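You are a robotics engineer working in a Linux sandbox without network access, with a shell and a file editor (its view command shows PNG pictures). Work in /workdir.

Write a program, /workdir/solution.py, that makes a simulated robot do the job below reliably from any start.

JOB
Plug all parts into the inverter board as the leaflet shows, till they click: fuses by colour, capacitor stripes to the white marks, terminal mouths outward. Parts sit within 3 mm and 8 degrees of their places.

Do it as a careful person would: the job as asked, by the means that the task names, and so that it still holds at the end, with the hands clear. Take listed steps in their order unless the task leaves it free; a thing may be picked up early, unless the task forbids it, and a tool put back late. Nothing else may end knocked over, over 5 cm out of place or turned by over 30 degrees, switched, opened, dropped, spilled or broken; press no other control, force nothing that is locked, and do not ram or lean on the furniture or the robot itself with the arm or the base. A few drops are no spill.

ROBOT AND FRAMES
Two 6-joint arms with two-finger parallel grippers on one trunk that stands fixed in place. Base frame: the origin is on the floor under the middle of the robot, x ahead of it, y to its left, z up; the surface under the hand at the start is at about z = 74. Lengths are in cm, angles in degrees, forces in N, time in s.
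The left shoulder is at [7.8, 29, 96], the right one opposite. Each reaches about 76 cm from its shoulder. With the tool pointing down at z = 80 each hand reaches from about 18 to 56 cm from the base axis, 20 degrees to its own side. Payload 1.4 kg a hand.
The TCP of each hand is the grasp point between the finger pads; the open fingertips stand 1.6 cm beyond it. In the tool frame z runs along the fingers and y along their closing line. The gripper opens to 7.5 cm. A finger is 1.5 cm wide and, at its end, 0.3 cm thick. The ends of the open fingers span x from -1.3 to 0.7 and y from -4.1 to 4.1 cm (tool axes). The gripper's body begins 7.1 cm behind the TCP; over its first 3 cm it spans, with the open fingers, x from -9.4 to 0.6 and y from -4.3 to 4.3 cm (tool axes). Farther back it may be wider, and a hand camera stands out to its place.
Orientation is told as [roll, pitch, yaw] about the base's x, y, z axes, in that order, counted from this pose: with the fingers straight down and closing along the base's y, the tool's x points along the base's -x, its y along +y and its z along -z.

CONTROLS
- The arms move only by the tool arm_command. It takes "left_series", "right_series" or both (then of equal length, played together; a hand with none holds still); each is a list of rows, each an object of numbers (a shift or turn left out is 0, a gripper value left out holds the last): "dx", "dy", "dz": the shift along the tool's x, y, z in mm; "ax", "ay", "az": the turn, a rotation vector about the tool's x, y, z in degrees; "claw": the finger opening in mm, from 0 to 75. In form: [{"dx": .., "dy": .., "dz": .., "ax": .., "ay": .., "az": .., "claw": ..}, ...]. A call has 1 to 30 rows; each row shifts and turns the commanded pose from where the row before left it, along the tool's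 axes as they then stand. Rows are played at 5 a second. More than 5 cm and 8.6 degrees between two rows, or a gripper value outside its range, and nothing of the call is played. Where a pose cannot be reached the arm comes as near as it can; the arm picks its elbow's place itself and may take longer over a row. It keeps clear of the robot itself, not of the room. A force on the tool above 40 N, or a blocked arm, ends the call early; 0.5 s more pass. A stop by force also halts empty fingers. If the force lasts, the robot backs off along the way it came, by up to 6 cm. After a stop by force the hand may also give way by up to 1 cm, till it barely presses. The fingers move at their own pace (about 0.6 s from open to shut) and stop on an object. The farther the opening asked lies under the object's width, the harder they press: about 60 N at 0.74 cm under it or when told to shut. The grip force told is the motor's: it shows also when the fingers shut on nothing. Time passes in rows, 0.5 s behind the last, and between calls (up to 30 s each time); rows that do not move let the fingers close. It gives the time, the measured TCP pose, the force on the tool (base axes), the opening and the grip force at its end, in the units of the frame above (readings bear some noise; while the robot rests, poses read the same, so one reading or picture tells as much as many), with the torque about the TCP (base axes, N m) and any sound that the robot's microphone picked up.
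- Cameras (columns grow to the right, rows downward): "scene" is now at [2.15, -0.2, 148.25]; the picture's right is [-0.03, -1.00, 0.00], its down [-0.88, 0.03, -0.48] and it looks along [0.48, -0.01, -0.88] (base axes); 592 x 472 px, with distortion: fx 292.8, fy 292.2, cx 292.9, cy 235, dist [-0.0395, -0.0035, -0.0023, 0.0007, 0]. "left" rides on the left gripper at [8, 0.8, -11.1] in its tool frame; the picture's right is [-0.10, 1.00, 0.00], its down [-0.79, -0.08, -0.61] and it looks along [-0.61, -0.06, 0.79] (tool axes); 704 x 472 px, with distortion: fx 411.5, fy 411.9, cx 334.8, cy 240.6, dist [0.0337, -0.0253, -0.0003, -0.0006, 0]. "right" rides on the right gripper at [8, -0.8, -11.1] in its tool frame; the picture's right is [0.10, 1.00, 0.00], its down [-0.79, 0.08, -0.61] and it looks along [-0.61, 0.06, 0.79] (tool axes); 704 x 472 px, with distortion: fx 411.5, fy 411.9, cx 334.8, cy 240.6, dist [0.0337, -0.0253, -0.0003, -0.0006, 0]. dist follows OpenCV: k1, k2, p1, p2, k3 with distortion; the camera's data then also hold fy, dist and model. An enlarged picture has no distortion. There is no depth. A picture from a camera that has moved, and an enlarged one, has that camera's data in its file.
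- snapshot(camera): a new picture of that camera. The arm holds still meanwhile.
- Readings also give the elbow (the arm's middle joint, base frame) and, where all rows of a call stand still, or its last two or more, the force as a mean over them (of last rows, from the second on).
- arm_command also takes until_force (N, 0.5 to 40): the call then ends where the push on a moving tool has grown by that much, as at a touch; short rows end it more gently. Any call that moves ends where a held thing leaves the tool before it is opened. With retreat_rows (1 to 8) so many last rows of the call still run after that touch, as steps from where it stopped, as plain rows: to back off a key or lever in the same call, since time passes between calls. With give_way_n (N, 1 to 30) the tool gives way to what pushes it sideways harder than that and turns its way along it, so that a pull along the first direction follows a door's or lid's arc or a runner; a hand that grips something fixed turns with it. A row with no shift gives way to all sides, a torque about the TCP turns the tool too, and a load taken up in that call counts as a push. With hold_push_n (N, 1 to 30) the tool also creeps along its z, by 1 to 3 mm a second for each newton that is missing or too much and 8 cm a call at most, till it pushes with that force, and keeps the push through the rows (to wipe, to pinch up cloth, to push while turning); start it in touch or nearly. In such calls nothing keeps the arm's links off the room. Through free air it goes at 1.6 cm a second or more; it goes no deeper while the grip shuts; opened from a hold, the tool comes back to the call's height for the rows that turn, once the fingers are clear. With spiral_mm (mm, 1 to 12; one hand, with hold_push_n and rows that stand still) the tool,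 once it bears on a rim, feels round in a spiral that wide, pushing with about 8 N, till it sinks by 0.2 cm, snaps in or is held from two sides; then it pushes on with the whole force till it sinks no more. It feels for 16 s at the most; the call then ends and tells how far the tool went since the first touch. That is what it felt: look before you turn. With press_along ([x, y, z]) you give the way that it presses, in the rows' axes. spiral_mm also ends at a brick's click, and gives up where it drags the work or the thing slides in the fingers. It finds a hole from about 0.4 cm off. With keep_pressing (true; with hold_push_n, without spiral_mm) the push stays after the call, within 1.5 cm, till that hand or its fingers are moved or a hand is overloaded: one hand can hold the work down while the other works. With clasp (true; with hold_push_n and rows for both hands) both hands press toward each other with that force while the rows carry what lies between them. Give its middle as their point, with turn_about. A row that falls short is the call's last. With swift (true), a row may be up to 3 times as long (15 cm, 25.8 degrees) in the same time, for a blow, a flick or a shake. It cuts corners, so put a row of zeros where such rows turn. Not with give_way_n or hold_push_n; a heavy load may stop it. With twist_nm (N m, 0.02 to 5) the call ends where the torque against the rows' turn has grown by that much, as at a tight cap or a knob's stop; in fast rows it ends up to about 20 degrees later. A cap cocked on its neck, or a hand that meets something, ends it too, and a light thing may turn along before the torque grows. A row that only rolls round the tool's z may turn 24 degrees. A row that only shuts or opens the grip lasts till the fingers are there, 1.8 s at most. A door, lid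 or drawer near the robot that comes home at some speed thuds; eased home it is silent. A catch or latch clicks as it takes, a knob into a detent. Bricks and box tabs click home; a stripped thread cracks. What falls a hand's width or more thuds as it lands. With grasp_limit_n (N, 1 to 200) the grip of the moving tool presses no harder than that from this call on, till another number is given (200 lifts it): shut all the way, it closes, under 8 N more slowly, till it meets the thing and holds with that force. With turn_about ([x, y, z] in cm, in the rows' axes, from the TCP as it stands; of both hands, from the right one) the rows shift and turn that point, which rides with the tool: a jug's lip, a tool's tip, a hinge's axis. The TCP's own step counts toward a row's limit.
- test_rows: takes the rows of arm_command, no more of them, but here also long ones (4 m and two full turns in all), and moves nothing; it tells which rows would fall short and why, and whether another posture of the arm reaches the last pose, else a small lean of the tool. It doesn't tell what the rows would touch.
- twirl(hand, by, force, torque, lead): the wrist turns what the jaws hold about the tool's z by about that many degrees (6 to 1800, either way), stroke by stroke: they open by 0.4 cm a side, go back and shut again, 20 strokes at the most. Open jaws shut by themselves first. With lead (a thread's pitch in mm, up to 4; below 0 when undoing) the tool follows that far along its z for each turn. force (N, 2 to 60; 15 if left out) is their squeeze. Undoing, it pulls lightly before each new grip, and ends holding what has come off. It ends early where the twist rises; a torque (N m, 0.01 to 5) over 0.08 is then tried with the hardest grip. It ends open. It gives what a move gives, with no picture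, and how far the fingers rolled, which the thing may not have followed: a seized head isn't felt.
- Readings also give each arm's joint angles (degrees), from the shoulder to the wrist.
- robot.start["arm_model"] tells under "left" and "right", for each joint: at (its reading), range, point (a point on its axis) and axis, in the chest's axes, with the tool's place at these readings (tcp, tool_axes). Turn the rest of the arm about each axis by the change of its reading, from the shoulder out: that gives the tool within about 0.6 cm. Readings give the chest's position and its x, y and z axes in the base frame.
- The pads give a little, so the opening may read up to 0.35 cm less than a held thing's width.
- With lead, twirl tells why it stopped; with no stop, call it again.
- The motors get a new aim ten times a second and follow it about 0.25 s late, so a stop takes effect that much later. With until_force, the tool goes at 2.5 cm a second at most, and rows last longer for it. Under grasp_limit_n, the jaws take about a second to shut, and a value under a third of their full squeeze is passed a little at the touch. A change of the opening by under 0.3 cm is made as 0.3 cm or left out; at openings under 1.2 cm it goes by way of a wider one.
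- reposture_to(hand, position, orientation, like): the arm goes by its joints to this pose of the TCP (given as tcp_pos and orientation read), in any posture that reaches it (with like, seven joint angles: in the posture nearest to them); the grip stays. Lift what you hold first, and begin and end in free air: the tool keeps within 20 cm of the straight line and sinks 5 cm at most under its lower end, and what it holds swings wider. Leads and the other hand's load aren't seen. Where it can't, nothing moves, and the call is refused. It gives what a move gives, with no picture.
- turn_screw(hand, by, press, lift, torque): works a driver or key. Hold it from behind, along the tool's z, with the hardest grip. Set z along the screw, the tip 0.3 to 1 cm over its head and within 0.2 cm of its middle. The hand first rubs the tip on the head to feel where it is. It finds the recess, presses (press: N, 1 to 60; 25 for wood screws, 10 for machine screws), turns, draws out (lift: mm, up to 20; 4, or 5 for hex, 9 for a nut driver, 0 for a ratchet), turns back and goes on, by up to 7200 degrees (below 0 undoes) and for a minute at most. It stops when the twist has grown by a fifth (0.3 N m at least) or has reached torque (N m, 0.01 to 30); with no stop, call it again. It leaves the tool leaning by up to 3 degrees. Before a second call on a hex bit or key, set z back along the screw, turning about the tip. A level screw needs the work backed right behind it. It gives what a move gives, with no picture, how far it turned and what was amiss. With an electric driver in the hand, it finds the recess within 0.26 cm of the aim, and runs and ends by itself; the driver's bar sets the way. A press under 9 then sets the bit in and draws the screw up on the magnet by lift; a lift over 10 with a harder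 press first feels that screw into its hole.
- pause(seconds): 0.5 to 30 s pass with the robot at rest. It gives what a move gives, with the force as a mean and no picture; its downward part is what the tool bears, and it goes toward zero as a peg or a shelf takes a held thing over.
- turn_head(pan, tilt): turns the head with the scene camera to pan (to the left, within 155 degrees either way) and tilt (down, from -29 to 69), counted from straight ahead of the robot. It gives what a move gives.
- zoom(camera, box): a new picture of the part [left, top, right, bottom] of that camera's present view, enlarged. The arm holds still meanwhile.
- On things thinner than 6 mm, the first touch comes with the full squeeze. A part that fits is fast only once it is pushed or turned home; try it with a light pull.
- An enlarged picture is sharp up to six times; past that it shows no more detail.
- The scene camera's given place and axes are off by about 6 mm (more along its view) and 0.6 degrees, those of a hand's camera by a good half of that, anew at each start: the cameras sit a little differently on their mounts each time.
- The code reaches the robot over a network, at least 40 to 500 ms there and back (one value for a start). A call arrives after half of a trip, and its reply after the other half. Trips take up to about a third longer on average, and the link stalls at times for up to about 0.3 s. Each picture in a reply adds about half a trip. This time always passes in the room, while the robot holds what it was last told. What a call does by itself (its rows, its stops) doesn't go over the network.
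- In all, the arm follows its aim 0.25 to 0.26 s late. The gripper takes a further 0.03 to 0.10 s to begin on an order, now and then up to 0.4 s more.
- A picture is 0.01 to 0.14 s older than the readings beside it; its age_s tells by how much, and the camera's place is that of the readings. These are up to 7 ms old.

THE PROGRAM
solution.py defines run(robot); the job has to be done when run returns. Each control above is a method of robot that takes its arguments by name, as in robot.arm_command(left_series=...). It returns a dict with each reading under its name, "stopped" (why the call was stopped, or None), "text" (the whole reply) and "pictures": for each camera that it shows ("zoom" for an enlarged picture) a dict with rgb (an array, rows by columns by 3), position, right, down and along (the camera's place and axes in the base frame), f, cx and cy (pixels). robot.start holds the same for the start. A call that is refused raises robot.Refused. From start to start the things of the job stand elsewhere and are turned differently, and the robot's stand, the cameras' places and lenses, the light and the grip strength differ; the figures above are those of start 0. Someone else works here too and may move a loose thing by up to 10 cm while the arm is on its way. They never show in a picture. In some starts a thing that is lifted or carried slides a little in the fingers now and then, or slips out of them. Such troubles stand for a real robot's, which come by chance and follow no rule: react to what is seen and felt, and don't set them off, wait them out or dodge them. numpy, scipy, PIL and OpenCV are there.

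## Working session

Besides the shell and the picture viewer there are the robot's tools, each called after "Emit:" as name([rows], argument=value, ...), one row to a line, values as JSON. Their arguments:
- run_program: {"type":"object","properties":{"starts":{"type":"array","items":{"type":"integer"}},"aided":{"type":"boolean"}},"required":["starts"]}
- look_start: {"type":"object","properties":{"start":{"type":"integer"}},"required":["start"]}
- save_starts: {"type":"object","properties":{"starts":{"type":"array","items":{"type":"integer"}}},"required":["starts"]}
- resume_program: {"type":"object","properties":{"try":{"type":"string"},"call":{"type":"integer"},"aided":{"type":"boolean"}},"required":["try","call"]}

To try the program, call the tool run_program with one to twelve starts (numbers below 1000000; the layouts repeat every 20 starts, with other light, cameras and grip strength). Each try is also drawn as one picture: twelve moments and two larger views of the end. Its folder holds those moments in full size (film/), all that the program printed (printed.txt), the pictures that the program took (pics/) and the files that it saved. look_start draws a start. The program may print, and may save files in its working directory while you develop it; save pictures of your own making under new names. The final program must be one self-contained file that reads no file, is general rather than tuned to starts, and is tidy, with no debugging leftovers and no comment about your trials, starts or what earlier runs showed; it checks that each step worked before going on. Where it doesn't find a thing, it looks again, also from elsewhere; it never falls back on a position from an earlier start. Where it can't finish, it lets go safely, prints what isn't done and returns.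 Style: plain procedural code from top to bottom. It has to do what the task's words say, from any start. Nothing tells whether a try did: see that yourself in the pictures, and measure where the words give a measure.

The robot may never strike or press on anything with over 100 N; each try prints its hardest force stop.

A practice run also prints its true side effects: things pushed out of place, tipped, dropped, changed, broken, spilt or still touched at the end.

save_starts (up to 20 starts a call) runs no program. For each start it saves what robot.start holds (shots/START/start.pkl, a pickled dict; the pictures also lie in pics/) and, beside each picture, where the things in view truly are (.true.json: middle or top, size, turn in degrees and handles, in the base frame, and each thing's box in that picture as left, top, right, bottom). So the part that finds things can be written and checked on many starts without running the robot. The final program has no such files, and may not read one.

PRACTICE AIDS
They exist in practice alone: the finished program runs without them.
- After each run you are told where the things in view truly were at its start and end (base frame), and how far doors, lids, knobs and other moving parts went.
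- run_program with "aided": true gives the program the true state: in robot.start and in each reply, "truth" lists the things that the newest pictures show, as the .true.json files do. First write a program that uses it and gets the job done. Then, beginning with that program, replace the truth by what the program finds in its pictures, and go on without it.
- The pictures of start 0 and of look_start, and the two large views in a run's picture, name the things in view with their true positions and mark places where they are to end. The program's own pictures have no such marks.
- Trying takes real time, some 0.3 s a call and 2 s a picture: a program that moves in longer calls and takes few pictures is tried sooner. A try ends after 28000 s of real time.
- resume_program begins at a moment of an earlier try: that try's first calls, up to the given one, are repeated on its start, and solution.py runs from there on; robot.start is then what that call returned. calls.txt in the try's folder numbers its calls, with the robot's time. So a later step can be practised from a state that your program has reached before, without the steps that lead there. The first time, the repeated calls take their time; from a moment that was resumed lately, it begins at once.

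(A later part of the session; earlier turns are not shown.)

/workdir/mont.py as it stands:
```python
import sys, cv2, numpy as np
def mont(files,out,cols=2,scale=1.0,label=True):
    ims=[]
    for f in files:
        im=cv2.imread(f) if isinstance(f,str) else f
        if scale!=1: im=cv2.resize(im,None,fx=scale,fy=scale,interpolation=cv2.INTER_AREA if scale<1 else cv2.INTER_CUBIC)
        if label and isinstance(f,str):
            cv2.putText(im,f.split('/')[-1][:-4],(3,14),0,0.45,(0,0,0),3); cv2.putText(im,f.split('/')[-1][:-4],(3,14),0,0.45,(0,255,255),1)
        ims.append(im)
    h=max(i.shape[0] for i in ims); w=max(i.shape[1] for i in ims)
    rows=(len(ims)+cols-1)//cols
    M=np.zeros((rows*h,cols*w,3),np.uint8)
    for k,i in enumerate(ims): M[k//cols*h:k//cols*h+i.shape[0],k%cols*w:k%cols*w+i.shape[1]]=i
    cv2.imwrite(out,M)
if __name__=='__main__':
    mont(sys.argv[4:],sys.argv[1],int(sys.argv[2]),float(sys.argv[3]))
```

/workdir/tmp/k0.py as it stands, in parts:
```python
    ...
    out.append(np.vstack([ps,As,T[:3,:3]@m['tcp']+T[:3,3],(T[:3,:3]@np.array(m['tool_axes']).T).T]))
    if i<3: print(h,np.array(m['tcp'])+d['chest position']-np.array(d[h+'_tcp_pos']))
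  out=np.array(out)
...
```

```bash
cd /workdir; mkdir -p dev; cat > dev/kin.py <<'EOF'
import numpy as np
from scipy.spatial.transform import Rotation as Rot
np.set_printoptions(precision=2,suppress=True,linewidth=180)
DOWN=np.diag([-1.,1,-1])
SIDE={'left':1,'right':-1}
LO=np.array([-148,-88,2,-88,2,-118.]); HI=np.array([173,118,175,88,178,118.])
def rot(v): return Rot.from_rotvec(np.radians(v)).as_matrix()
def rvec(R): return np.degrees(Rot.from_matrix(R).as_rotvec())
def pose(p=(0,0,0),R=np.eye(3)):
    T=np.eye(4); T[:3,:3]=R; T[:3,3]=p; return T
def inv(T): return pose(-T[:3,:3].T@T[:3,3],T[:3,:3].T)
def rpy(p,o): return pose(p,Rot.from_euler('xyz',o,degrees=True).as_matrix()@DOWN)
def torpy(T): return Rot.from_matrix(T[:3,:3]@DOWN).as_euler('xyz',degrees=True)
def chain(h,q):
    s=SIDE[h]
    P=np.array([[6,30*s,96],[8,30*s,96],[8,30*s,122.4],[32.5,30*s,128.4],[32.5,30*s,121],[32.5,30*s,121]])
    A=np.array([[0,0,-s],[0,1,0],[0,1,0],[0,1,0],[s,0,0],[0,0,s]],float)
    T=np.eye(4); ps=[];ax=[]
    for p,a,d in zip(P,A,np.asarray(q)-[0,0,90,90,90,0]):
        ps.append(T[:3,:3]@p+T[:3,3]); ax.append(T[:3,:3]@a)
        R=rot(a*d); T=T@pose(p-R@p,R)
    return T@pose([28.1,30*s,104.37],DOWN),np.array(ps),np.array(ax)
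def fk(h,q): return chain(h,q)[0]
def ik(h,T):
    s=SIDE[h]; x,z=T[:3,0],T[:3,2]
    W=T[:3,3]-16.63*z-4.4*x-[6,30*s,96]
    az=np.arctan2(W[1],W[0]); e=np.array([np.cos(az),np.sin(az),0]); n=np.array([-e[1],e[0],0])
    side=np.arcsin(np.clip(z@n,-1,1)); pit=np.arctan2(-z@e,-z[2])
    r=np.hypot(W[0],W[1])-2+7.4*np.sin(pit); u=W[2]+7.4*np.cos(pit)
    L=np.hypot(24.5,6); c=(r*r+u*u-26.4**2-L*L)/(2*26.4*L)
    if abs(c)>1: return None
    b=np.arccos(c); q2=np.arctan2(r,u)-np.arctan2(L*np.sin(b),26.4+L*c); q4=b+np.arctan2(6,24.5)
    a6=e*np.cos(pit)-np.array([0,0,1])*np.sin(pit)
    q7=s*np.arctan2(np.cross(a6,-x)@-z,a6@-x)
    return np.degrees([-s*az,q2,q4,np.pi+pit-q2-q4,np.pi/2+s*side,q7])
def margin(h,T):
    q=ik(h,T)
    return -99 if q is None else min((q-LO).min(),(HI-q).min(),q[2]-14)
if __name__=='__main__':
    rng=np.random.default_rng(0)
    for h in SIDE:
        for i in range(5):
            q=np.array([20,20,90,50,90,0])+rng.uniform(-40,40,6)
            print(q,ik(h,fk(h,q))-q)
    print(fk('left',[28.67,11.32,94.89,73.36,90.59,28.27]))
EOF
python3 dev/kin.py
cat > dev/mot.py <<'EOF'
import numpy as np, pickle, cv2
from kin import *
class S: pass
G=S(); G.cmd={}; G.log=[]; G.n=0
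def init(robot):
    G.robot=robot; G.last=robot.start
    for h in SIDE: G.cmd[h]=read(h)
def read(h,r=None):
    r=r or G.last
    return rpy(r[h+'_tcp_pos'],r[h+'_orientation'])
def joints(h,r=None):
    r=r or G.last
    return np.delete(r[h+'_joint angles'],2)
def call(name,**k):
    r=getattr(G.robot,name)(**k); G.n+=1
    if 'left_tcp_pos' in r: G.last=r
    G.log.append(dict(n=G.n,name=name,args=k,cmd={h:G.cmd[h].copy() for h in SIDE},state={a:b for a,b in G.last.items() if a!='pictures'},text=r['text'],truth=r.get('truth'),pics={c:{a:b for a,b in p.items() if a!='rgb'} for c,p in r['pictures'].items()}))
    return r
def save(): pickle.dump(G.log,open('log.pkl','wb'))
def repo(h,T):
    G.cmd[h]=T.copy()
    return call('reposture_to',hand=h,position=T[:3,3].tolist(),orientation=torpy(T).tolist())
def row(A,B):
    D=inv(A)@B
    return dict(zip(['dx','dy','dz','ax','ay','az'],[*(D[:3,3]*10).tolist(),*rvec(D[:3,:3]).tolist()]))
def line(A,B,step=3,turn=7):
    v=rvec(A[:3,:3].T@B[:3,:3]); d=B[:3,3]-A[:3,3]
    n=max(1,int(np.ceil(max(np.linalg.norm(d)/step,np.linalg.norm(v)/turn))))
    return [pose(A[:3,3]+d*k/n,A[:3,:3]@rot(v*k/n)) for k in range(1,n+1)]
def jpath(h,A,B):
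    qa,qb=ik(h,A),ik(h,B); n=1
    while True:
        P=[A]+[fk(h,qa+(qb-qa)*k/n) for k in range(1,n)]+[B]
        if all(len(line(a,b,4,8))==1 for a,b in zip(P,P[1:])): return P[1:]
        n+=1
def play(h,path,claw=None,rest=0,**k):
    rows=[]; A=G.cmd[h]
    for B in path: rows.append(row(A,B)); A=B
    rows+=[{'dx':0} for _ in range(rest)]
    if claw is not None: rows[0]['claw']=claw
    G.cmd[h]=A.copy()
    for i in range(0,len(rows),30):
        r=call('arm_command',**{h+'_series':rows[i:i+30]},**k)
        if r['stopped']: print('STOP',r['stopped']); break
    return r
def go(h,T,claw=None,rest=2,**k): return play(h,jpath(h,G.cmd[h],T),claw,rest,**k)
def lin(h,T,claw=None,rest=0,step=3,**k): return play(h,line(G.cmd[h],T,step),claw,rest,**k)
def err(h):
    A=G.cmd[h];B=read(h)
    return np.r_[(B[:3,3]-A[:3,3])*10,rvec(B[:3,:3]@A[:3,:3].T)]
EOF
cat > solution.py <<'EOF'
import sys,time; sys.path.insert(0,'/workdir/dev')
from mot import *
def run(robot):
    init(robot); t=time.time()
    repo('left',rpy([25,45,100],[0,0,0])); repo('right',rpy([25,-45,100],[0,0,0]))
    call('turn_head',pan=0,tilt=60)
    call('snapshot',camera='scene')
    for y in (195,255):
        for x in (235,295): call('zoom',camera='scene',box=[x,y,x+98,y+78])
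    h='left'
    T=rpy([38,4,86],[0,0,-20])
    go(h,T,rest=0); print('arrive',err(h))
    for i in range(4): call('pause',seconds=0.5); print('pause',err(h),joints(h)-ik(h,G.cmd[h]),G.last[h+'_ft_force'])
    for ax in range(3):
        for d in [.1]*5+[-.1]*10+[.1]*5:
            T=T.copy(); T[ax,3]+=d; lin(h,T); print(ax,T[:3,3],read(h)[:3,3],err(h),joints(h)-ik(h,G.cmd[h]),G.last[h+'_ft_force'])
    print(time.time()-t)
    for p,o in [([38,4,86],[0,0,0]),([40,-3,88],[0,0,-30]),([42,2,84],[0,0,-90]),([42,-3,90],[0,0,-90]),([40,4,88],[0,0,-130]),([40,4,88],[0,0,60]),([35,0,86],[0,20,0]),([42,-8,88],[0,-20,-30]),([30,0,95],[0,15,0]),([44,4,82],[0,0,0])]:
        T=rpy(p,o)
        if margin(h,T)<2: print('skip',p,o); continue
        go(h,T,rest=4); print(p,o,err(h)); call('snapshot',camera=h)
    go(h,rpy([25,45,100],[0,0,0]))
    h='right'
    for p,o in [([38,-10,86],[0,0,0]),([40,-3,88],[0,0,30]),([42,-10,84],[0,0,90]),([42,-5,90],[0,0,90]),([40,-10,88],[0,0,130]),([40,-10,88],[0,0,-60]),([35,-6,86],[0,20,0]),([42,2,88],[0,-20,30]),([30,-6,95],[0,15,0]),([44,-12,82],[0,0,0])]:
        T=rpy(p,o)
        if margin(h,T)<2: print('skip',p,o); continue
        go(h,T,rest=4); print(p,o,err(h)); call('snapshot',camera=h)
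    print(time.time()-t)
    save()
EOF
```

```text
[ 30.96   1.58  53.28  11.32 115.06  33.02] [-0.  0. -0.  0. -0.  0.]
[ 28.53  38.36  93.49  84.81 115.27 -39.78] [-0.  0.  0. -0.  0.  0.]
[ 48.59 -17.31 108.37  24.05 119.05   3.32] [ 0.  0. -0.  0.  0.  0.]
[  3.98  13.81  52.27  19.94 103.65  11.78] [ 0. -0.  0.  0.  0.  0.]
[ 29.23  10.69 129.78  88.47 104.84  12.04] [ 0.  0. -0.  0. -0.  0.]
[ 35.08  11.11  60.81  67.72  92.03 -15.18] [ 0. -0. -0.  0.  0.  0.]
[ 18.87  51.16 124.72  38.62  95.72 -14.25] [ 0.  0.  0. -0.  0. -0.]
[27.54  7.03 81.33 81.22 68.17  9.85] [-0. -0.  0. -0.  0. -0.]
[-13.28  46.61 112.97  29.15 120.12 -35.31] [ 0.  0. -0.  0. -0.  0.]
[  6.89  -7.98  86.03  73.71  68.45 -35.84] [ 0.  0. -0.  0.  0. -0.]
[[-1.    0.01  0.01 30.25]
 [ 0.01  1.    0.01 14.56]
 [-0.01  0.01 -1.   96.73]
 [ 0.    0.    0.    1.  ]]
```

Emit:
run_program(starts=[0,20,40,60])

```text
start 0: the program ran to its end; ended at 132 s after 104 calls; force stops 0; side effects: none; picture: runs/004_start0/film.png
truly, at the start (base frame, cm): smoothing capacitor middle [55.0, 34.1, 75.2], turned -141.0 degrees; smoothing capacitor middle [33.4, 14.5, 77.0], turned -91.0 degrees; smoothing capacitor middle [40.6, 14.3, 77.0], turned -91.0 degrees; heat sink middle [60.8, -27.9, 75.2], turned 28.0 degrees; drive transformer middle [71.3, -32.7, 75.5], turned -133.0 degrees; ring choke middle [56.0, 12.3, 74.8], turned -39.0 degrees; changeover relay middle [58.8, -15.0, 75.0], turned -89.0 degrees; changeover relay middle [34.6, -32.2, 76.6], turned -94.0 degrees; blade fuse middle [26.3, 27.7, 74.4], turned 128.0 degrees; blade fuse middle [49.1, 32.9, 74.4], turned -65.0 degrees; blade fuse middle [26.2, 14.6, 75.9], turned -91.0 degrees; driver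 module middle [54.3, -7.4, 74.6], turned -89.0 degrees; terminal plug middle [41.8, -32.6, 75.9], turned -94.0 degrees; terminal plug middle [24.6, -10.0, 74.8], turned -144.0 degrees; parts holder middle [37.1, 17.8, 74.7], turned -91.0 degrees; parts holder middle [38.4, -29.0, 74.7], turned -94.0 degrees
truly, at the end (base frame, cm): smoothing capacitor middle [55.0, 34.1, 75.2], turned -141.0 degrees; smoothing capacitor middle [33.4, 14.5, 77.0], turned -91.0 degrees; smoothing capacitor middle [40.6, 14.3, 77.0], turned -91.0 degrees; heat sink middle [60.8, -27.9, 75.2], turned 28.0 degrees; drive transformer middle [71.3, -32.7, 75.5], turned -133.0 degrees; ring choke middle [56.0, 12.3, 74.8], turned -39.0 degrees; changeover relay middle [58.8, -15.0, 75.0], turned -89.0 degrees; changeover relay middle [34.6, -32.2, 76.6], turned -94.0 degrees; blade fuse middle [26.3, 27.7, 74.4], turned 128.0 degrees; blade fuse middle [49.1, 32.9, 74.4], turned -65.0 degrees; blade fuse middle [26.2, 14.6, 75.9], turned -91.0 degrees; driver module middle [54.3, -7.4, 74.6], turned -89.0 degrees; terminal plug middle [41.8, -32.6, 75.9], turned -94.0 degrees; terminal plug middle [24.6, -10.0, 74.8], turned -144.0 degrees; parts holder middle [38.4, -29.0, 74.7], turned -94.0 degrees; multimeter middle [28.5, 51.5, 75.1], turned -90.0 degrees
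 -0.7   2.5  -0.34  0.23 -0.1 ] [ 0.02 -0.17 -0.28  0.35 -0.5  -0.08] [0.9, 0.4, 0.8]
2 [38.   4.  85.9] [37.95  3.96 86.24] [-0.5  -0.4   3.4  -0.34  0.23  0.  ] [-0.08 -0.22 -0.43  0.55 -0.5  -0.08] [0.2, -0.7, 0.6]
2 [38.   4.  85.8] [38.    3.91 86.2 ] [ 0.   -0.9   4.   -0.47  0.17 -0.  ] [-0.08 -0.27 -0.57  0.64 -0.5  -0.08] [0.4, -1.2, 0.5]
2 [38.   4.  85.7] [38.07  3.83 86.18] [ 0.7  -1.7   4.8  -0.67 -0.08 -0.  ] [-0.08 -0.32 -0.71  0.53 -0.4  -0.08] [3.0, -1.8, 1.7]
2 [38.   4.  85.6] [38.1   3.85 86.09] [ 1.   -1.5   4.9  -0.67 -0.08 -0.  ] [-0.08 -0.27 -0.65  0.53 -0.4  -0.08] [2.5, -1.2, 2.2]
2 [38.   4.  85.5] [38.14  3.81 86.07] [ 1.4  -1.9   5.7  -0.7  -0.17 -0.  ] [-0.08 -0.32 -0.79  0.52 -0.4  -0.08] [1.3, -1.4, 1.1]
2 [38.   4.  85.6] [38.13  3.81 86.06] [ 1.3  -1.9   4.6  -0.7  -0.17 -0.  ] [-0.08 -0.27 -0.55  0.33 -0.4  -0.08] [0.5, -0.9, 0.5]
2 [38.   4.  85.7] [38.12  3.82 86.07] [ 1.2  -1.8   3.7  -0.7  -0.17 -0.  ] [-0.08 -0.22 -0.41  0.13 -0.4  -0.08] [0.8, -0.6, 0.8]
2 [38.   4.  85.8] [38.11  3.83 86.07] [ 1.1  -1.7   2.7  -0.7  -0.17 -0.  ] [-0.08 -0.17 -0.27  0.04 -0.4  -0.08] [0.2, 0.4, -0.2]
2 [38.   4.  85.9] [38.1   3.84 86.07] [ 1.   -1.6   1.7  -0.67 -0.08 -0.  ] [-0.08 -0.22 -0.13 -0.15 -0.4  -0.08] [0.6, 0.0, 0.1]
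2 [38.  4. 86.] [38.09  3.85 86.08] [ 0.9  -1.5   0.8  -0.67 -0.08 -0.  ] [-0.08 -0.17  0.02 -0.35 -0.4  -0.08] [1.0, 0.4, 0.2]
59.90574049949646
[38, 4, 86] [0, 0, 0] [-3.5  -1.   -8.1   0.51  1.4  -0.91]
skip [40, -3, 88] [0, 0, -30]
[42, 2, 84] [0, 0, -90] [ 1.3   2.1   5.8  -0.8  -0.31  1.3 ]
skip [42, -3, 90] [0, 0, -90]
[40, 4, 88] [0, 0, -130] [-0.5   3.   -7.    0.59  1.19  1.1 ]
[40, 4, 88] [0, 0, 60] [-3.1  -2.3  -7.8   0.4   1.27 -0.9 ]
skip [35, 0, 86] [0, 20, 0]
[42, -8, 88] [0, -20, -30] [-1.1   4.1   5.8  -0.49  0.85  0.6 ]
skip [30, 0, 95] [0, 15, 0]
[44, 4, 82] [0, 0, 0] [ 5.   -0.9   9.5  -0.51 -1.9  -0.41]
[38, -10, 86] [0, 0, 0] [-7.9 -1.8  2.7  0.3  0.8  0.6]
[40, -3, 88] [0, 0, 30] [-0.3   0.4   4.5   0.73 -0.27 -0.7 ]
[42, -10, 84] [0, 0, 90] [-2.9   1.1  -9.6  -0.59  1.3  -0.61]
[42, -5, 90] [0, 0, 90] [ 0.  -1.8  4.2  0.8 -0.4  0.3]
[40, -10, 88] [0, 0, 130] [-3.    1.7  -6.7  -0.59  1.33 -0.2 ]
[40, -10, 88] [0, 0, -60] [-3.6   1.   -2.6   0.06  0.5   0.9 ]
[35, -6, 86] [0, 20, 0] [ 2.5  -2.4   4.4  -0.58 -1.1  -0.8 ]
[42, 2, 88] [0, -20, 30] [-1.7  -0.9  -9.2  -0.59  1.62 -0.8 ]
skip [30, -6, 95] [0, 15, 0]
[44, -12, 82] [0, 0, 0] [ 1.9 -1.2  6.4 -0.3 -0.7  0.5]
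138.21238946914673

start 20: the program ran to its end; ended at 114 s after 104 calls; force stops 0; side effects: none; picture: runs/004_start20/film.png
truly, at the start (base frame, cm): smoothing capacitor middle [55.0, 34.1, 75.2], turned -141.0 degrees; smoothing capacitor middle [33.4, 14.5, 77.0], turned -91.0 degrees; smoothing capacitor middle [40.6, 14.3, 77.0], turned -91.0 degrees; heat sink middle [60.8, -27.9, 75.2], turned 28.0 degrees; drive transformer middle [71.3, -32.7, 75.5], turned -133.0 degrees; ring choke middle [56.0, 12.3, 74.8], turned -39.0 degrees; changeover relay middle [58.8, -15.0, 75.0], turned -89.0 degrees; changeover relay middle [34.6, -32.2, 76.6], turned -94.0 degrees; blade fuse middle [26.3, 27.7, 74.4], turned 128.0 degrees; blade fuse middle [49.1, 32.9, 74.4], turned -65.0 degrees; blade fuse middle [26.2, 14.6, 75.9], turned -91.0 degrees; driver module middle [54.3, -7.4, 74.6], turned -89.0 degrees; terminal plug middle [41.8, -32.6, 75.9], turned -94.0 degrees; terminal plug middle [24.6, -10.0, 74.8], turned -144.0 degrees; parts holder middle [37.1, 17.8, 74.7], turned -91.0 degrees; parts holder middle [38.4, -29.0, 74.7], turned -94.0 degrees
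truly, at the end (base frame, cm): smoothing capacitor middle [55.0, 34.1, 75.2], turned -141.0 degrees; smoothing capacitor middle [33.4, 14.5, 77.0], turned -91.0 degrees; smoothing capacitor middle [40.6, 14.3, 77.0], turned -91.0 degrees; heat sink middle [60.8, -27.9, 75.2], turned 28.0 degrees; drive transformer middle [71.3, -32.7, 75.5], turned -133.0 degrees; ring choke middle [56.0, 12.3, 74.8], turned -39.0 degrees; changeover relay middle [58.8, -15.0, 75.0], turned -89.0 degrees; changeover relay middle [34.6, -32.2, 76.6], turned -94.0 degrees; blade fuse middle [26.3, 27.7, 74.4], turned 128.0 degrees; blade fuse middle [49.1, 32.9, 74.4], turned -65.0 degrees; blade fuse middle [26.2, 14.6, 75.9], turned -91.0 degrees; driver module middle [54.3, -7.4, 74.6], turned -89.0 degrees; terminal plug middle [41.8, -32.6, 75.9], turned -94.0 degrees; terminal plug middle [24.6, -10.0, 74.8], turned -144.0 degrees; parts holder middle [38.4, -29.0, 74.7], turned -94.0 degrees; multimeter middle [28.5, 51.5, 75.1], turned -90.0 degrees
6  0.21 -0.1 ] [ 0.02 -0.37 -0.28  0.45 -0.5  -0.08] [-0.2, 0.5, 0.0]
2 [38.   4.  85.9] [37.92  3.91 86.35] [-0.8  -0.9   4.5  -0.56  0.21 -0.1 ] [-0.08 -0.42 -0.33  0.65 -0.5  -0.08] [-2.1, 1.9, 0.7]
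2 [38.   4.  85.8] [37.98  3.93 86.33] [-0.2  -0.7   5.3  -0.6   0.11 -0.1 ] [-0.08 -0.47 -0.47  0.74 -0.5  -0.08] [-1.1, 0.7, 0.6]
2 [38.   4.  85.7] [38.03  3.82 86.32] [ 0.3  -1.8   6.2  -0.76 -0.04 -0.1 ] [ 0.02 -0.52 -0.61  0.63 -0.5  -0.08] [0.1, 0.8, 1.9]
2 [38.   4.  85.6] [38.08  3.72 86.28] [ 0.8  -2.8   6.8  -0.83 -0.23 -0.1 ] [ 0.02 -0.57 -0.75  0.53 -0.5  -0.08] [2.8, -1.1, 1.6]
2 [38.   4.  85.5] [38.12  3.76 86.22] [ 1.2  -2.4   7.2  -0.86 -0.32 -0.1 ] [ 0.02 -0.52 -0.69  0.52 -0.5  -0.08] [1.8, -2.0, 2.2]
2 [38.   4.  85.6] [38.05  3.77 86.13] [ 0.5  -2.3   5.3  -0.83 -0.23 -0.1 ] [ 0.02 -0.47 -0.45  0.33 -0.5  -0.08] [2.4, -1.7, 2.1]
2 [38.   4.  85.7] [38.05  3.8  86.13] [ 0.5  -2.    4.3  -0.79 -0.14 -0.1 ] [ 0.02 -0.52 -0.31  0.13 -0.5  -0.08] [0.7, -1.1, 1.3]
2 [38.   4.  85.8] [38.05  3.82 86.13] [ 0.5  -1.8   3.3  -0.79 -0.14 -0.1 ] [ 0.02 -0.47 -0.07 -0.06 -0.5  -0.08] [1.1, -0.8, 0.5]
2 [38.   4.  85.9] [38.02  3.84 86.14] [ 0.2  -1.6   2.4  -0.79 -0.14 -0.1 ] [-0.08 -0.42  0.07 -0.15 -0.5  -0.08] [-0.8, -0.6, -0.5]
2 [38.  4. 86.] [38.02  3.84 86.14] [ 0.2  -1.6   1.4  -0.79 -0.14 -0.1 ] [-0.08 -0.37  0.22 -0.35 -0.5  -0.08] [0.9, -0.9, 0.4]
52.120646238327026
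[38, 4, 86] [0, 0, 0] [-2.5  -1.6  -6.    0.21  1.2  -0.8 ]
skip [40, -3, 88] [0, 0, -30]
[42, 2, 84] [0, 0, -90] [ 1.3   2.6   6.3  -0.9  -0.21  1.2 ]
skip [42, -3, 90] [0, 0, -90]
[40, 4, 88] [0, 0, -130] [-0.6   1.7  -7.9   0.52  1.26  1.1 ]
[40, 4, 88] [0, 0, 60] [-3.   -2.   -7.6   0.49  1.22 -0.8 ]
skip [35, 0, 86] [0, 20, 0]
[42, -8, 88] [0, -20, -30] [-2.2   3.2   6.9  -0.54  0.77  0.6 ]
skip [30, 0, 95] [0, 15, 0]
[44, 4, 82] [0, 0, 0] [ 6.2  -0.8   6.8  -0.31 -1.7  -0.5 ]
[38, -10, 86] [0, 0, 0] [-9.   -2.5   5.1   0.09  0.9   0.7 ]
[40, -3, 88] [0, 0, 30] [ 0.4   1.2   7.3   1.02 -0.57 -0.69]
[42, -10, 84] [0, 0, 90] [-5.3   1.7  -9.1  -0.69  1.6  -0.41]
[42, -5, 90] [0, 0, 90] [-0.2 -0.7  6.6  0.7 -0.2  0.5]
[40, -10, 88] [0, 0, 130] [-3.    2.6  -6.7  -0.53  1.25 -0.2 ]
[40, -10, 88] [0, 0, -60] [-6.    1.1  -5.2  -0.06  0.89  0.9 ]
[35, -6, 86] [0, 20, 0] [ 2.   -3.1   3.4  -0.48 -1.2  -0.73]
[42, 2, 88] [0, -20, 30] [-1.8  -0.6  -6.3  -0.46  1.58 -0.67]
skip [30, -6, 95] [0, 15, 0]
[44, -12, 82] [0, 0, 0] [ 8.3   0.5   9.7   0.31 -2.5   0.61]
122.31380128860474

start 40: the program ran to its end; ended at 114 s after 104 calls; force stops 0; side effects: none; picture: runs/004_start40/film.png
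truly, at the start (base frame, cm): smoothing capacitor middle [55.0, 34.1, 75.2], turned -141.0 degrees; smoothing capacitor middle [33.4, 14.5, 77.0], turned -91.0 degrees; smoothing capacitor middle [40.6, 14.3, 77.0], turned -91.0 degrees; heat sink middle [60.8, -27.9, 75.2], turned 28.0 degrees; drive transformer middle [71.3, -32.7, 75.5], turned -133.0 degrees; ring choke middle [56.0, 12.3, 74.8], turned -39.0 degrees; changeover relay middle [58.8, -15.0, 75.0], turned -89.0 degrees; changeover relay middle [34.6, -32.2, 76.6], turned -94.0 degrees; blade fuse middle [26.3, 27.7, 74.4], turned 128.0 degrees; blade fuse middle [49.1, 32.9, 74.4], turned -65.0 degrees; blade fuse middle [26.2, 14.6, 75.9], turned -91.0 degrees; driver module middle [54.3, -7.4, 74.6], turned -89.0 degrees; terminal plug middle [41.8, -32.6, 75.9], turned -94.0 degrees; terminal plug middle [24.6, -10.0, 74.8], turned -144.0 degrees; parts holder middle [37.1, 17.8, 74.7], turned -91.0 degrees; parts holder middle [38.4, -29.0, 74.7], turned -94.0 degrees
truly, at the end (base frame, cm): smoothing capacitor middle [55.0, 34.1, 75.2], turned -141.0 degrees; smoothing capacitor middle [33.4, 14.5, 77.0], turned -91.0 degrees; smoothing capacitor middle [40.6, 14.3, 77.0], turned -91.0 degrees; heat sink middle [60.8, -27.9, 75.2], turned 28.0 degrees; drive transformer middle [71.3, -32.7, 75.5], turned -133.0 degrees; ring choke middle [56.0, 12.3, 74.8], turned -39.0 degrees; changeover relay middle [58.8, -15.0, 75.0], turned -89.0 degrees; changeover relay middle [34.6, -32.2, 76.6], turned -94.0 degrees; blade fuse middle [26.3, 27.7, 74.4], turned 128.0 degrees; blade fuse middle [49.1, 32.9, 74.4], turned -65.0 degrees; blade fuse middle [26.2, 14.6, 75.9], turned -91.0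 degrees; driver module middle [54.3, -7.4, 74.6], turned -89.0 degrees; terminal plug middle [41.8, -32.6, 75.9], turned -94.0 degrees; terminal plug middle [24.6, -10.0, 74.8], turned -144.0 degrees; parts holder middle [38.4, -29.0, 74.7], turned -94.0 degrees; multimeter middle [28.5, 51.5, 75.1], turned -90.0 degrees
.57 -0.11  0.1 ] [-0.08 -0.47  0.02 -0.05 -0.4   0.12] [-1.0, 0.2, 1.1]
2 [38.   4.  85.9] [38.02  3.86 86.33] [ 0.2  -1.4   4.3  -0.61 -0.21  0.1 ] [ 0.02 -0.52 -0.13  0.15 -0.4   0.12] [2.8, -1.3, 0.3]
2 [38.   4.  85.8] [38.02  3.86 86.33] [ 0.2  -1.4   5.3  -0.61 -0.21  0.1 ] [ 0.02 -0.57 -0.27  0.34 -0.4   0.12] [1.6, -0.6, 1.3]
2 [38.   4.  85.7] [38.07  3.82 86.31] [ 0.7  -1.8   6.1  -0.73 -0.27  0.1 ] [ 0.02 -0.62 -0.31  0.33 -0.4   0.12] [1.8, -0.2, 1.4]
2 [38.   4.  85.6] [38.09  3.76 86.24] [ 0.9  -2.4   6.4  -0.8  -0.45  0.1 ] [ 0.02 -0.67 -0.45  0.33 -0.4   0.12] [3.0, -1.0, 1.9]
2 [38.   4.  85.5] [38.1   3.76 86.16] [ 1.   -2.4   6.6  -0.8  -0.45  0.1 ] [ 0.02 -0.72 -0.39  0.32 -0.4   0.12] [2.0, -1.3, 1.9]
2 [38.   4.  85.6] [38.11  3.77 86.14] [ 1.1  -2.3   5.4  -0.8  -0.45  0.1 ] [ 0.02 -0.67 -0.25  0.03 -0.4   0.12] [1.3, -1.6, 1.6]
2 [38.   4.  85.7] [38.07  3.75 86.14] [ 0.7  -2.5   4.4  -0.8  -0.45  0.1 ] [ 0.02 -0.62 -0.11 -0.07 -0.4   0.12] [-0.8, 0.7, 0.8]
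2 [38.   4.  85.8] [38.09  3.77 86.15] [ 0.9  -2.3   3.5  -0.8  -0.45  0.1 ] [ 0.02 -0.57  0.03 -0.26 -0.4   0.12] [0.1, -0.2, 0.1]
2 [38.   4.  85.9] [38.05  3.77 86.15] [ 0.5  -2.3   2.5  -0.77 -0.36  0.1 ] [ 0.02 -0.52  0.17 -0.45 -0.4   0.12] [-0.5, 0.5, 0.4]
2 [38.  4. 86.] [38.07  3.84 86.18] [ 0.7  -1.6   1.8  -0.77 -0.36  0.1 ] [-0.08 -0.47  0.32 -0.55 -0.4   0.12] [-1.6, 1.4, -0.1]
51.88892936706543
[38, 4, 86] [0, 0, 0] [-2.   -1.9  -4.2   0.21  0.9  -0.7 ]
skip [40, -3, 88] [0, 0, -30]
[42, 2, 84] [0, 0, -90] [ 0.5   1.6   6.3  -0.8  -0.31  1.3 ]
skip [42, -3, 90] [0, 0, -90]
[40, 4, 88] [0, 0, -130] [ 0.5   2.9  -8.2   0.6   1.19  0.9 ]
[40, 4, 88] [0, 0, 60] [-3.6  -1.4  -7.8   0.35  1.19 -0.9 ]
skip [35, 0, 86] [0, 20, 0]
[42, -8, 88] [0, -20, -30] [-3.1   4.3   5.8  -0.41  0.81  0.93]
skip [30, 0, 95] [0, 15, 0]
[44, 4, 82] [0, 0, 0] [ 6.5  -0.7   9.7  -0.21 -1.9  -0.6 ]
[38, -10, 86] [0, 0, 0] [-5.6 -1.8  3.6  0.3  0.8  0.6]
[40, -3, 88] [0, 0, 30] [-1.2   0.    5.2   0.64 -0.32 -0.9 ]
[42, -10, 84] [0, 0, 90] [-3.6   2.   -8.3  -0.6   1.3  -0.41]
[42, -5, 90] [0, 0, 90] [ 0.5 -1.   3.6  0.8 -0.5  0.4]
[40, -10, 88] [0, 0, 130] [-2.1   2.   -7.2  -0.54  1.11 -0.6 ]
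[40, -10, 88] [0, 0, -60] [-3.6   0.4  -3.5  -0.08  0.53  1.1 ]
[35, -6, 86] [0, 20, 0] [ 2.5  -2.5   2.9  -0.29 -1.2  -0.9 ]
[42, 2, 88] [0, -20, 30] [ -1.    -1.7  -10.1   -0.58   1.97  -0.64]
skip [30, -6, 95] [0, 15, 0]
[44, -12, 82] [0, 0, 0] [ 6.7  -0.7   7.5   0.01 -1.9   0.5 ]
121.4155662059784

start 60: the program ran to its end; ended at 129 s after 104 calls; force stops 0; side effects: none; picture: runs/004_start60/film.png
truly, at the start (base frame, cm): smoothing capacitor middle [55.0, 34.1, 75.2], turned -141.0 degrees; smoothing capacitor middle [33.4, 14.5, 77.0], turned -91.0 degrees; smoothing capacitor middle [40.6, 14.3, 77.0], turned -91.0 degrees; heat sink middle [60.8, -27.9, 75.2], turned 28.0 degrees; drive transformer middle [71.3, -32.7, 75.5], turned -133.0 degrees; ring choke middle [56.0, 12.3, 74.8], turned -39.0 degrees; changeover relay middle [58.8, -15.0, 75.0], turned -89.0 degrees; changeover relay middle [34.6, -32.2, 76.6], turned -94.0 degrees; blade fuse middle [26.3, 27.7, 74.4], turned 128.0 degrees; blade fuse middle [49.1, 32.9, 74.4], turned -65.0 degrees; blade fuse middle [26.2, 14.6, 75.9], turned -91.0 degrees; driver module middle [54.3, -7.4, 74.6], turned -89.0 degrees; terminal plug middle [41.8, -32.6, 75.9], turned -94.0 degrees; terminal plug middle [24.6, -10.0, 74.8], turned -144.0 degrees; parts holder middle [37.1, 17.8, 74.7], turned -91.0 degrees; parts holder middle [38.4, -29.0, 74.7], turned -94.0 degrees
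truly, at the end (base frame, cm): smoothing capacitor middle [55.0, 34.1, 75.2], turned -141.0 degrees; smoothing capacitor middle [33.4, 14.5, 77.0], turned -91.0 degrees; smoothing capacitor middle [40.6, 14.3, 77.0], turned -91.0 degrees; heat sink middle [60.8, -27.9, 75.2], turned 28.0 degrees; drive transformer middle [71.3, -32.7, 75.5], turned -133.0 degrees; ring choke middle [56.0, 12.3, 74.8], turned -39.0 degrees; changeover relay middle [58.8, -15.0, 75.0], turned -89.0 degrees; changeover relay middle [34.6, -32.2, 76.6], turned -94.0 degrees; blade fuse middle [26.3, 27.7, 74.4], turned 128.0 degrees; blade fuse middle [49.1, 32.9, 74.4], turned -65.0 degrees; blade fuse middle [26.2, 14.6, 75.9], turned -91.0 degrees; driver module middle [54.3, -7.4, 74.6], turned -89.0 degrees; terminal plug middle [41.8, -32.6, 75.9], turned -94.0 degrees; terminal plug middle [24.6, -10.0, 74.8], turned -144.0 degrees; parts holder middle [38.4, -29.0, 74.7], turned -94.0 degrees; multimeter middle [28.5, 51.5, 75.1], turned -90.0 degrees
5  -0.67 -0.08 -0.  ] [ 0.02 -0.17 -0.48  0.25 -0.5   0.02] [0.1, -1.2, 1.1]
2 [38.   4.  85.9] [38.01  3.78 86.33] [ 0.1  -2.2   4.3  -0.63  0.02 -0.  ] [ 0.02 -0.22 -0.53  0.45 -0.5   0.02] [2.3, -2.3, 1.2]
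2 [38.   4.  85.8] [37.95  3.85 86.18] [-0.5  -1.5   3.8  -0.47  0.17 -0.  ] [ 0.02 -0.27 -0.37  0.54 -0.5   0.02] [2.7, -2.2, 2.0]
2 [38.   4.  85.7] [37.97  3.77 86.15] [-0.3  -2.3   4.5  -0.54 -0.02 -0.  ] [ 0.02 -0.32 -0.51  0.43 -0.5   0.02] [2.1, -0.9, 2.1]
2 [38.   4.  85.6] [38.01  3.78 86.14] [ 0.1  -2.2   5.4  -0.63  0.02 -0.  ] [ 0.02 -0.37 -0.65  0.63 -0.5   0.02] [2.0, -1.9, 2.1]
2 [38.   4.  85.5] [38.08  3.78 86.09] [ 0.8  -2.2   5.9  -0.7  -0.17 -0.  ] [ 0.02 -0.42 -0.79  0.62 -0.5   0.02] [2.2, -2.2, 1.3]
2 [38.   4.  85.6] [38.02  3.76 86.03] [ 0.2  -2.4   4.3  -0.67 -0.08 -0.  ] [ 0.02 -0.37 -0.45  0.33 -0.5   0.02] [0.7, -0.2, 0.5]
2 [38.   4.  85.7] [38.04  3.79 86.03] [ 0.4  -2.1   3.3  -0.63  0.02 -0.  ] [ 0.02 -0.32 -0.31  0.23 -0.5   0.02] [0.8, -1.2, 1.0]
2 [38.   4.  85.8] [38.04  3.81 86.04] [ 0.4  -1.9   2.4  -0.54 -0.02 -0.  ] [ 0.02 -0.27 -0.17  0.04 -0.5   0.02] [1.4, -0.4, 0.9]
2 [38.   4.  85.9] [38.    3.81 86.04] [ 0.   -1.9   1.4  -0.54 -0.02 -0.  ] [ 0.02 -0.22 -0.03 -0.15 -0.5   0.02] [-1.4, 1.0, 0.1]
2 [38.  4. 86.] [37.98  3.8  86.05] [-0.2  -2.    0.5  -0.5   0.08 -0.  ] [ 0.02 -0.17  0.12 -0.25 -0.5   0.02] [-1.2, 0.1, -0.9]
59.05099272727966
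[38, 4, 86] [0, 0, 0] [-3.1  -1.5  -7.4   0.41  1.3  -0.8 ]
skip [40, -3, 88] [0, 0, -30]
[42, 2, 84] [0, 0, -90] [ 2.5   0.9   5.8  -1.   -0.41  1.  ]
skip [42, -3, 90] [0, 0, -90]
[40, 4, 88] [0, 0, -130] [ 0.4   2.   -7.8   0.45  1.18  1.1 ]
[40, 4, 88] [0, 0, 60] [-2.3  -3.2  -8.7   0.35  1.19 -0.7 ]
skip [35, 0, 86] [0, 20, 0]
[42, -8, 88] [0, -20, -30] [-4.3   4.    6.6  -0.46  0.72  0.73]
skip [30, 0, 95] [0, 15, 0]
[44, 4, 82] [0, 0, 0] [ 3.4   0.6   9.8  -0.21 -1.7  -0.6 ]
[38, -10, 86] [0, 0, 0] [-5.  -2.3  4.1  0.4  0.7  0.6]
[40, -3, 88] [0, 0, 30] [-1.5   0.8   6.1   0.97 -0.49 -0.7 ]
[42, -10, 84] [0, 0, 90] [-4.4   0.   -9.9  -0.79  1.7  -0.41]
[42, -5, 90] [0, 0, 90] [-0.7 -1.1  3.4  0.7 -0.2  0.6]
[40, -10, 88] [0, 0, 130] [-2.7   1.9  -6.8  -0.52  1.25 -0.4 ]
[40, -10, 88] [0, 0, -60] [-4.2   1.6  -2.5   0.14  0.55  0.9 ]
[35, -6, 86] [0, 20, 0] [ 2.7  -3.2   3.7  -0.29 -1.2  -0.8 ]
[42, 2, 88] [0, -20, 30] [-0.8  -1.8  -9.2  -0.64  1.71 -0.9 ]
skip [30, -6, 95] [0, 15, 0]
[44, -12, 82] [0, 0, 0] [ 6.7  -0.7   6.5  -0.09 -1.8   0.5 ]
136.11803340911865
```

```bash
cd /workdir; ls runs
```

```text
002_start1
003_start0
004_start0
004_start20
004_start40
004_start60
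```

```bash
cd /workdir; head -46 runs/004_start0/printed.txt | cut -c1-150; ls runs/004_start0/pics/*.png | tr '\n' ' '; python3 mont.py tmp/m.png 3 0.85 $(ls runs/004_start0/pics/*_left.png | tail -6)
```

```text
arrive [-2.3   4.7   7.   -0.16  0.7  -1.1 ]
pause [-3.4   1.8   6.6  -0.2   0.61 -0.4 ] [-0.08 -0.87  0.02  1.25 -0.5  -0.48] [-6.5, 4.4, -0.8]
pause [-3.3   1.8   6.6  -0.2   0.61 -0.4 ] [-0.08 -0.77  0.02  1.25 -0.5  -0.48] [-6.4, 3.8, -0.7]
pause [-3.1   1.7   6.6  -0.2   0.61 -0.4 ] [-0.08 -0.77 -0.08  1.25 -0.5  -0.48] [-5.6, 4.9, -0.4]
pause [-3.    1.6   6.7  -0.2   0.61 -0.4 ] [-0.08 -0.77 -0.08  1.25 -0.5  -0.48] [-6.2, 5.5, -2.1]
0 [38.1  4.  86. ] [37.79  4.1  86.76] [-3.1   1.    7.6  -0.37  0.45 -0.4 ] [-0.   -0.98  0.08  1.1  -0.5  -0.4 ] [-6.2, 5.2, 0.2]
0 [38.2  4.  86. ] [37.85  4.08 86.66] [-3.5   0.8   6.6  -0.37  0.45 -0.4 ] [-0.03 -0.98  0.24  0.94 -0.5  -0.33] [-6.7, 4.8, 0.0]
0 [38.3  4.  86. ] [37.9   4.06 86.61] [-4.    0.6   6.1  -0.37  0.45 -0.3 ] [ 0.05 -0.99  0.51  0.68 -0.5  -0.25] [-5.9, 5.4, 0.3]
0 [38.4  4.  86. ] [38.07  4.01 86.61] [-3.3   0.1   6.1  -0.43  0.27 -0.3 ] [ 0.13 -1.1   0.48  0.62 -0.5  -0.17] [-7.3, 5.3, -1.2]
0 [38.5  4.  86. ] [38.09  4.   86.58] [-4.1   0.    5.8  -0.43  0.27 -0.3 ] [ 0.2  -1.21  0.75  0.36 -0.5  -0.1 ] [-6.2, 4.2, 0.3]
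0 [38.4  4.  86. ] [38.1   4.   86.58] [-3.    0.    5.8  -0.43  0.27 -0.3 ] [ 0.13 -1.    0.38  0.52 -0.5  -0.17] [-6.2, 3.9, -0.9]
0 [38.3  4.  86. ] [38.11  3.99 86.59] [-1.9  -0.1   5.9  -0.47  0.17 -0.3 ] [ 0.05 -0.79  0.01  0.68 -0.5  -0.25] [-3.9, 3.3, 0.7]
0 [38.2  4.  86. ] [38.15  3.91 86.6 ] [-0.5  -0.9   6.   -0.63  0.02 -0.3 ] [-0.03 -0.58 -0.36  0.64 -0.5  -0.33] [-2.3, 1.4, 0.6]
0 [38.1  4.  86. ] [38.16  3.88 86.6 ] [ 0.6  -1.2   6.   -0.63  0.02 -0.3 ] [-0.1  -0.38 -0.82  0.8  -0.5  -0.4 ] [0.8, -0.8, 0.2]
0 [38.  4. 86.] [38.16  3.82 86.6 ] [ 1.6  -1.8   6.   -0.67 -0.07 -0.4 ] [-0.08 -0.17 -1.18  0.85 -0.5  -0.48] [1.6, -1.1, 1.9]
0 [37.9  4.  86. ] [38.07  3.88 86.43] [ 1.7  -1.2   4.3  -0.6   0.11 -0.4 ] [-0.15  0.03 -1.04  0.81 -0.5  -0.55] [2.5, -1.9, 2.5]
0 [37.8  4.  86. ] [37.91  3.92 86.16] [ 1.1  -0.8   1.6  -0.43  0.27 -0.5 ] [-0.13  0.24 -0.79  0.56 -0.5  -0.63] [3.1, -1.5, 1.0]
0 [37.7  4.  86. ] [37.82  3.92 86.07] [ 1.2  -0.8   0.7  -0.4   0.36 -0.4 ] [-0.21  0.44 -0.85  0.51 -0.5  -0.61] [3.4, -2.4, 1.2]
0 [37.6  4.  86. ] [37.66  4.04 85.87] [ 0.6   0.4  -1.3  -0.17  0.7  -0.4 ] [-0.19  0.64 -0.7   0.46 -0.5  -0.59] [4.1, -3.1, 1.1]
0 [37.5  4.  86. ] [37.66  4.03 85.84] [ 1.6   0.3  -1.6  -0.2   0.61 -0.4 ] [-0.26  0.84 -0.95  0.51 -0.5  -0.66] [4.0, -3.1, 0.3]
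0 [37.6  4.  86. ] [37.65  4.04 85.84] [ 0.5   0.4  -1.6  -0.17  0.7  -0.4 ] [-0.19  0.64 -0.6   0.36 -0.5  -0.59] [4.6, -3.1, 1.1]
0 [37.7  4.  86. ] [37.64  4.07 85.84] [-0.6   0.7  -1.6  -0.07  0.67 -0.3 ] [-0.21  0.44 -0.25  0.31 -0.5  -0.51] [1.8, -1.6, 0.6]
0 [37.8  4.  86. ] [37.64  4.07 85.83] [-1.6   0.7  -1.7  -0.07  0.67 -0.3 ] [-0.13  0.24  0.11  0.16 -0.5  -0.43] [-0.2, 0.3, -0.3]
0 [37.9  4.  86. ] [37.64  4.11 85.8 ] [-2.6   1.1  -2.   -0.07  0.67 -0.3 ] [-0.05  0.03  0.56  0.01 -0.5  -0.35] [-1.7, 1.6, -0.8]
0 [38.  4. 86.] [37.66  4.16 85.8 ] [-3.4   1.6  -2.   -0.04  0.76 -0.2 ] [-0.08 -0.17  0.92 -0.15 -0.5  -0.28] [-4.9, 2.6, -1.0]
1 [38.   4.1 86. ] [37.7   4.17 85.83] [-3.    0.7  -1.7  -0.04  0.76 -0.2 ] [ 0.02 -0.02  0.55 -0.03 -0.5  -0.18] [-3.6, 2.5, -1.4]
1 [38.   4.2 86. ] [37.75  4.19 85.83] [-2.5  -0.1  -1.7  -0.08  0.67 -0.2 ] [ 0.02  0.14  0.28  0.08 -0.5  -0.08] [-2.4, 1.2, -1.6]
1 [38.   4.3 86. ] [37.77  4.2  85.84] [-2.3  -1.   -1.6  -0.08  0.67 -0.1 ] [ 0.12  0.29  0.01  0.2  -0.5   0.02] [-0.9, 0.1, -0.2]
1 [38.   4.4 86. ] [37.78  4.23 85.84] [-2.2  -1.7  -1.6  -0.08  0.67 -0.1 ] [ 0.23  0.45 -0.26  0.31 -0.5   0.03] [0.8, -1.0, -1.5]
1 [38.   4.5 86. ] [37.8   4.24 85.84] [-2.   -2.6  -1.6  -0.11  0.57 -0.1 ] [ 0.23  0.6  -0.52  0.33 -0.5   0.13] [0.6, -0.2, 0.6]
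1 [38.   4.4 86. ] [37.8   4.24 85.84] [-2.   -1.6  -1.6  -0.11  0.57 -0.1 ] [ 0.13  0.45 -0.26  0.21 -0.5   0.03] [1.8, -1.5, 1.0]
1 [38.   4.3 86. ] [37.79  4.23 85.85] [-2.1  -0.7  -1.5  -0.08  0.67 -0.1 ] [ 0.12  0.29  0.01  0.2  -0.5  -0.08] [1.3, -1.4, -0.3]
1 [38.   4.2 86. ] [37.76  4.21 85.85] [-2.4   0.1  -1.5  -0.08  0.67 -0.1 ] [ 0.02  0.14  0.28  0.08 -0.5  -0.08] [0.0, 0.0, -0.3]
1 [38.   4.1 86. ] [37.77  4.22 85.84] [-2.3   1.2  -1.6  -0.08  0.67 -0.1 ] [-0.08 -0.02  0.55 -0.03 -0.5  -0.18] [-1.4, 0.9, -0.4]
1 [38.  4. 86.] [37.73  4.18 85.85] [-2.7   1.8  -1.5  -0.08  0.67 -0.2 ] [-0.08 -0.17  0.82 -0.15 -0.5  -0.28] [-2.7, 1.8, -0.2]
1 [38.   3.9 86. ] [37.68  4.13 85.84] [-3.2   2.3  -1.6  -0.08  0.67 -0.2 ] [-0.18 -0.33  1.09 -0.27 -0.5  -0.38] [-5.2, 3.7, -1.6]
1 [38.   3.8 86. ] [37.68  4.05 85.85] [-3.2   2.5  -1.5  -0.07  0.67 -0.3 ] [-0.18 -0.49  1.27 -0.38 -0.5  -0.48] [-3.2, 4.0, -2.1]
1 [38.   3.7 86. ] [37.89  3.88 86.06] [-1.1   1.8   0.6  -0.47  0.17 -0.3 ] [-0.28 -0.64  1.05 -0.5  -0.5  -0.58] [-4.7, 3.9, -1.3]
1 [38.   3.6 86. ] [37.89  3.85 86.07] [-1.1   2.5   0.7  -0.47  0.17 -0.3 ] [-0.28 -0.8   1.23 -0.63 -0.5  -0.68] [-5.3, 4.7, -1.6]
1 [38.   3.5 86. ] [38.    3.74 86.19] [ 0.    2.4   1.9  -0.67 -0.08 -0.2 ] [-0.38 -0.96  1.21 -0.65 -0.5  -0.58] [-5.3, 5.1, -1.3]
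1 [38.   3.6 86. ] [38.    3.73 86.2 ] [ 0.    1.3   2.   -0.67 -0.08 -0.2 ] [-0.28 -0.8   0.93 -0.53 -0.5  -0.48] [-4.4, 3.0, -1.0]
1 [38.   3.7 86. ] [38.02  3.74 86.2 ] [ 0.2   0.4   2.   -0.67 -0.08 -0.2 ] [-0.18 -0.64  0.65 -0.4  -0.5  -0.38] [-3.0, 2.9, -0.2]
1 [38.   3.8 86. ] [38.05  3.76 86.2 ] [ 0.5  -0.4   2.   -0.67 -0.08 -0.1 ] [-0.18 -0.49  0.27 -0.28 -0.5  -0.28] [-1.7, 1.8, 0.7]
1 [38.   3.9 86. ] [38.1   3.81 86.2 ] [ 1.   -0.9   2.   -0.67 -0.08 -0.1 ] [-0.18 -0.33 -0.01 -0.27 -0.5  -0.18] [-1.0, 1.3, 0.6]
1 [38.  4. 86.] [38.14  3.84 86.21] [ 1.4  -1.6   2.1  -0.7  -0.17 -0.  ] [-0.08 -0.17 -0.28 -0.15 -0.5  -0.08] [1.8, -2.4, 2.1]
2 [38.   4.  86.1] [38.14  3.88 86.21] [ 1.4  -1.2   1.1  -0.67 -0.08 -0.  ] [-0.18 -0.12 -0.03 -0.24 -0.5  -0.08] [1.9, -0.7, -0.3]
runs/004_start0/pics/000_left.png runs/004_start0/pics/000_right.png runs/004_start0/pics/000_scene.png runs/004_start0/pics/004_scene.png runs/004_start0/pics/005_zoom.png runs/004_start0/pics/006_zoom.png runs/004_start0/pics/007_zoom.png runs/004_start0/pics/008_zoom.png runs/004_start0/pics/087_left.png runs/004_start0/pics/089_left.png runs/004_start0/pics/092_left.png runs/004_start0/pics/095_left.png runs/004_start0/pics/097_left.png runs/004_start0/pics/100_left.png runs/004_start0/pics/104_right.png runs/004_start0/pics/106_right.png runs/004_start0/pics/109_right.png runs/004_start0/pics/111_right.png runs/004_start0/pics/113_right.png runs/004_start0/pics/116_right.png runs/004_start0/pics/118_right.png runs/004_start0/pics/121_right.png runs/004_start0/pics/123_right.png 
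```

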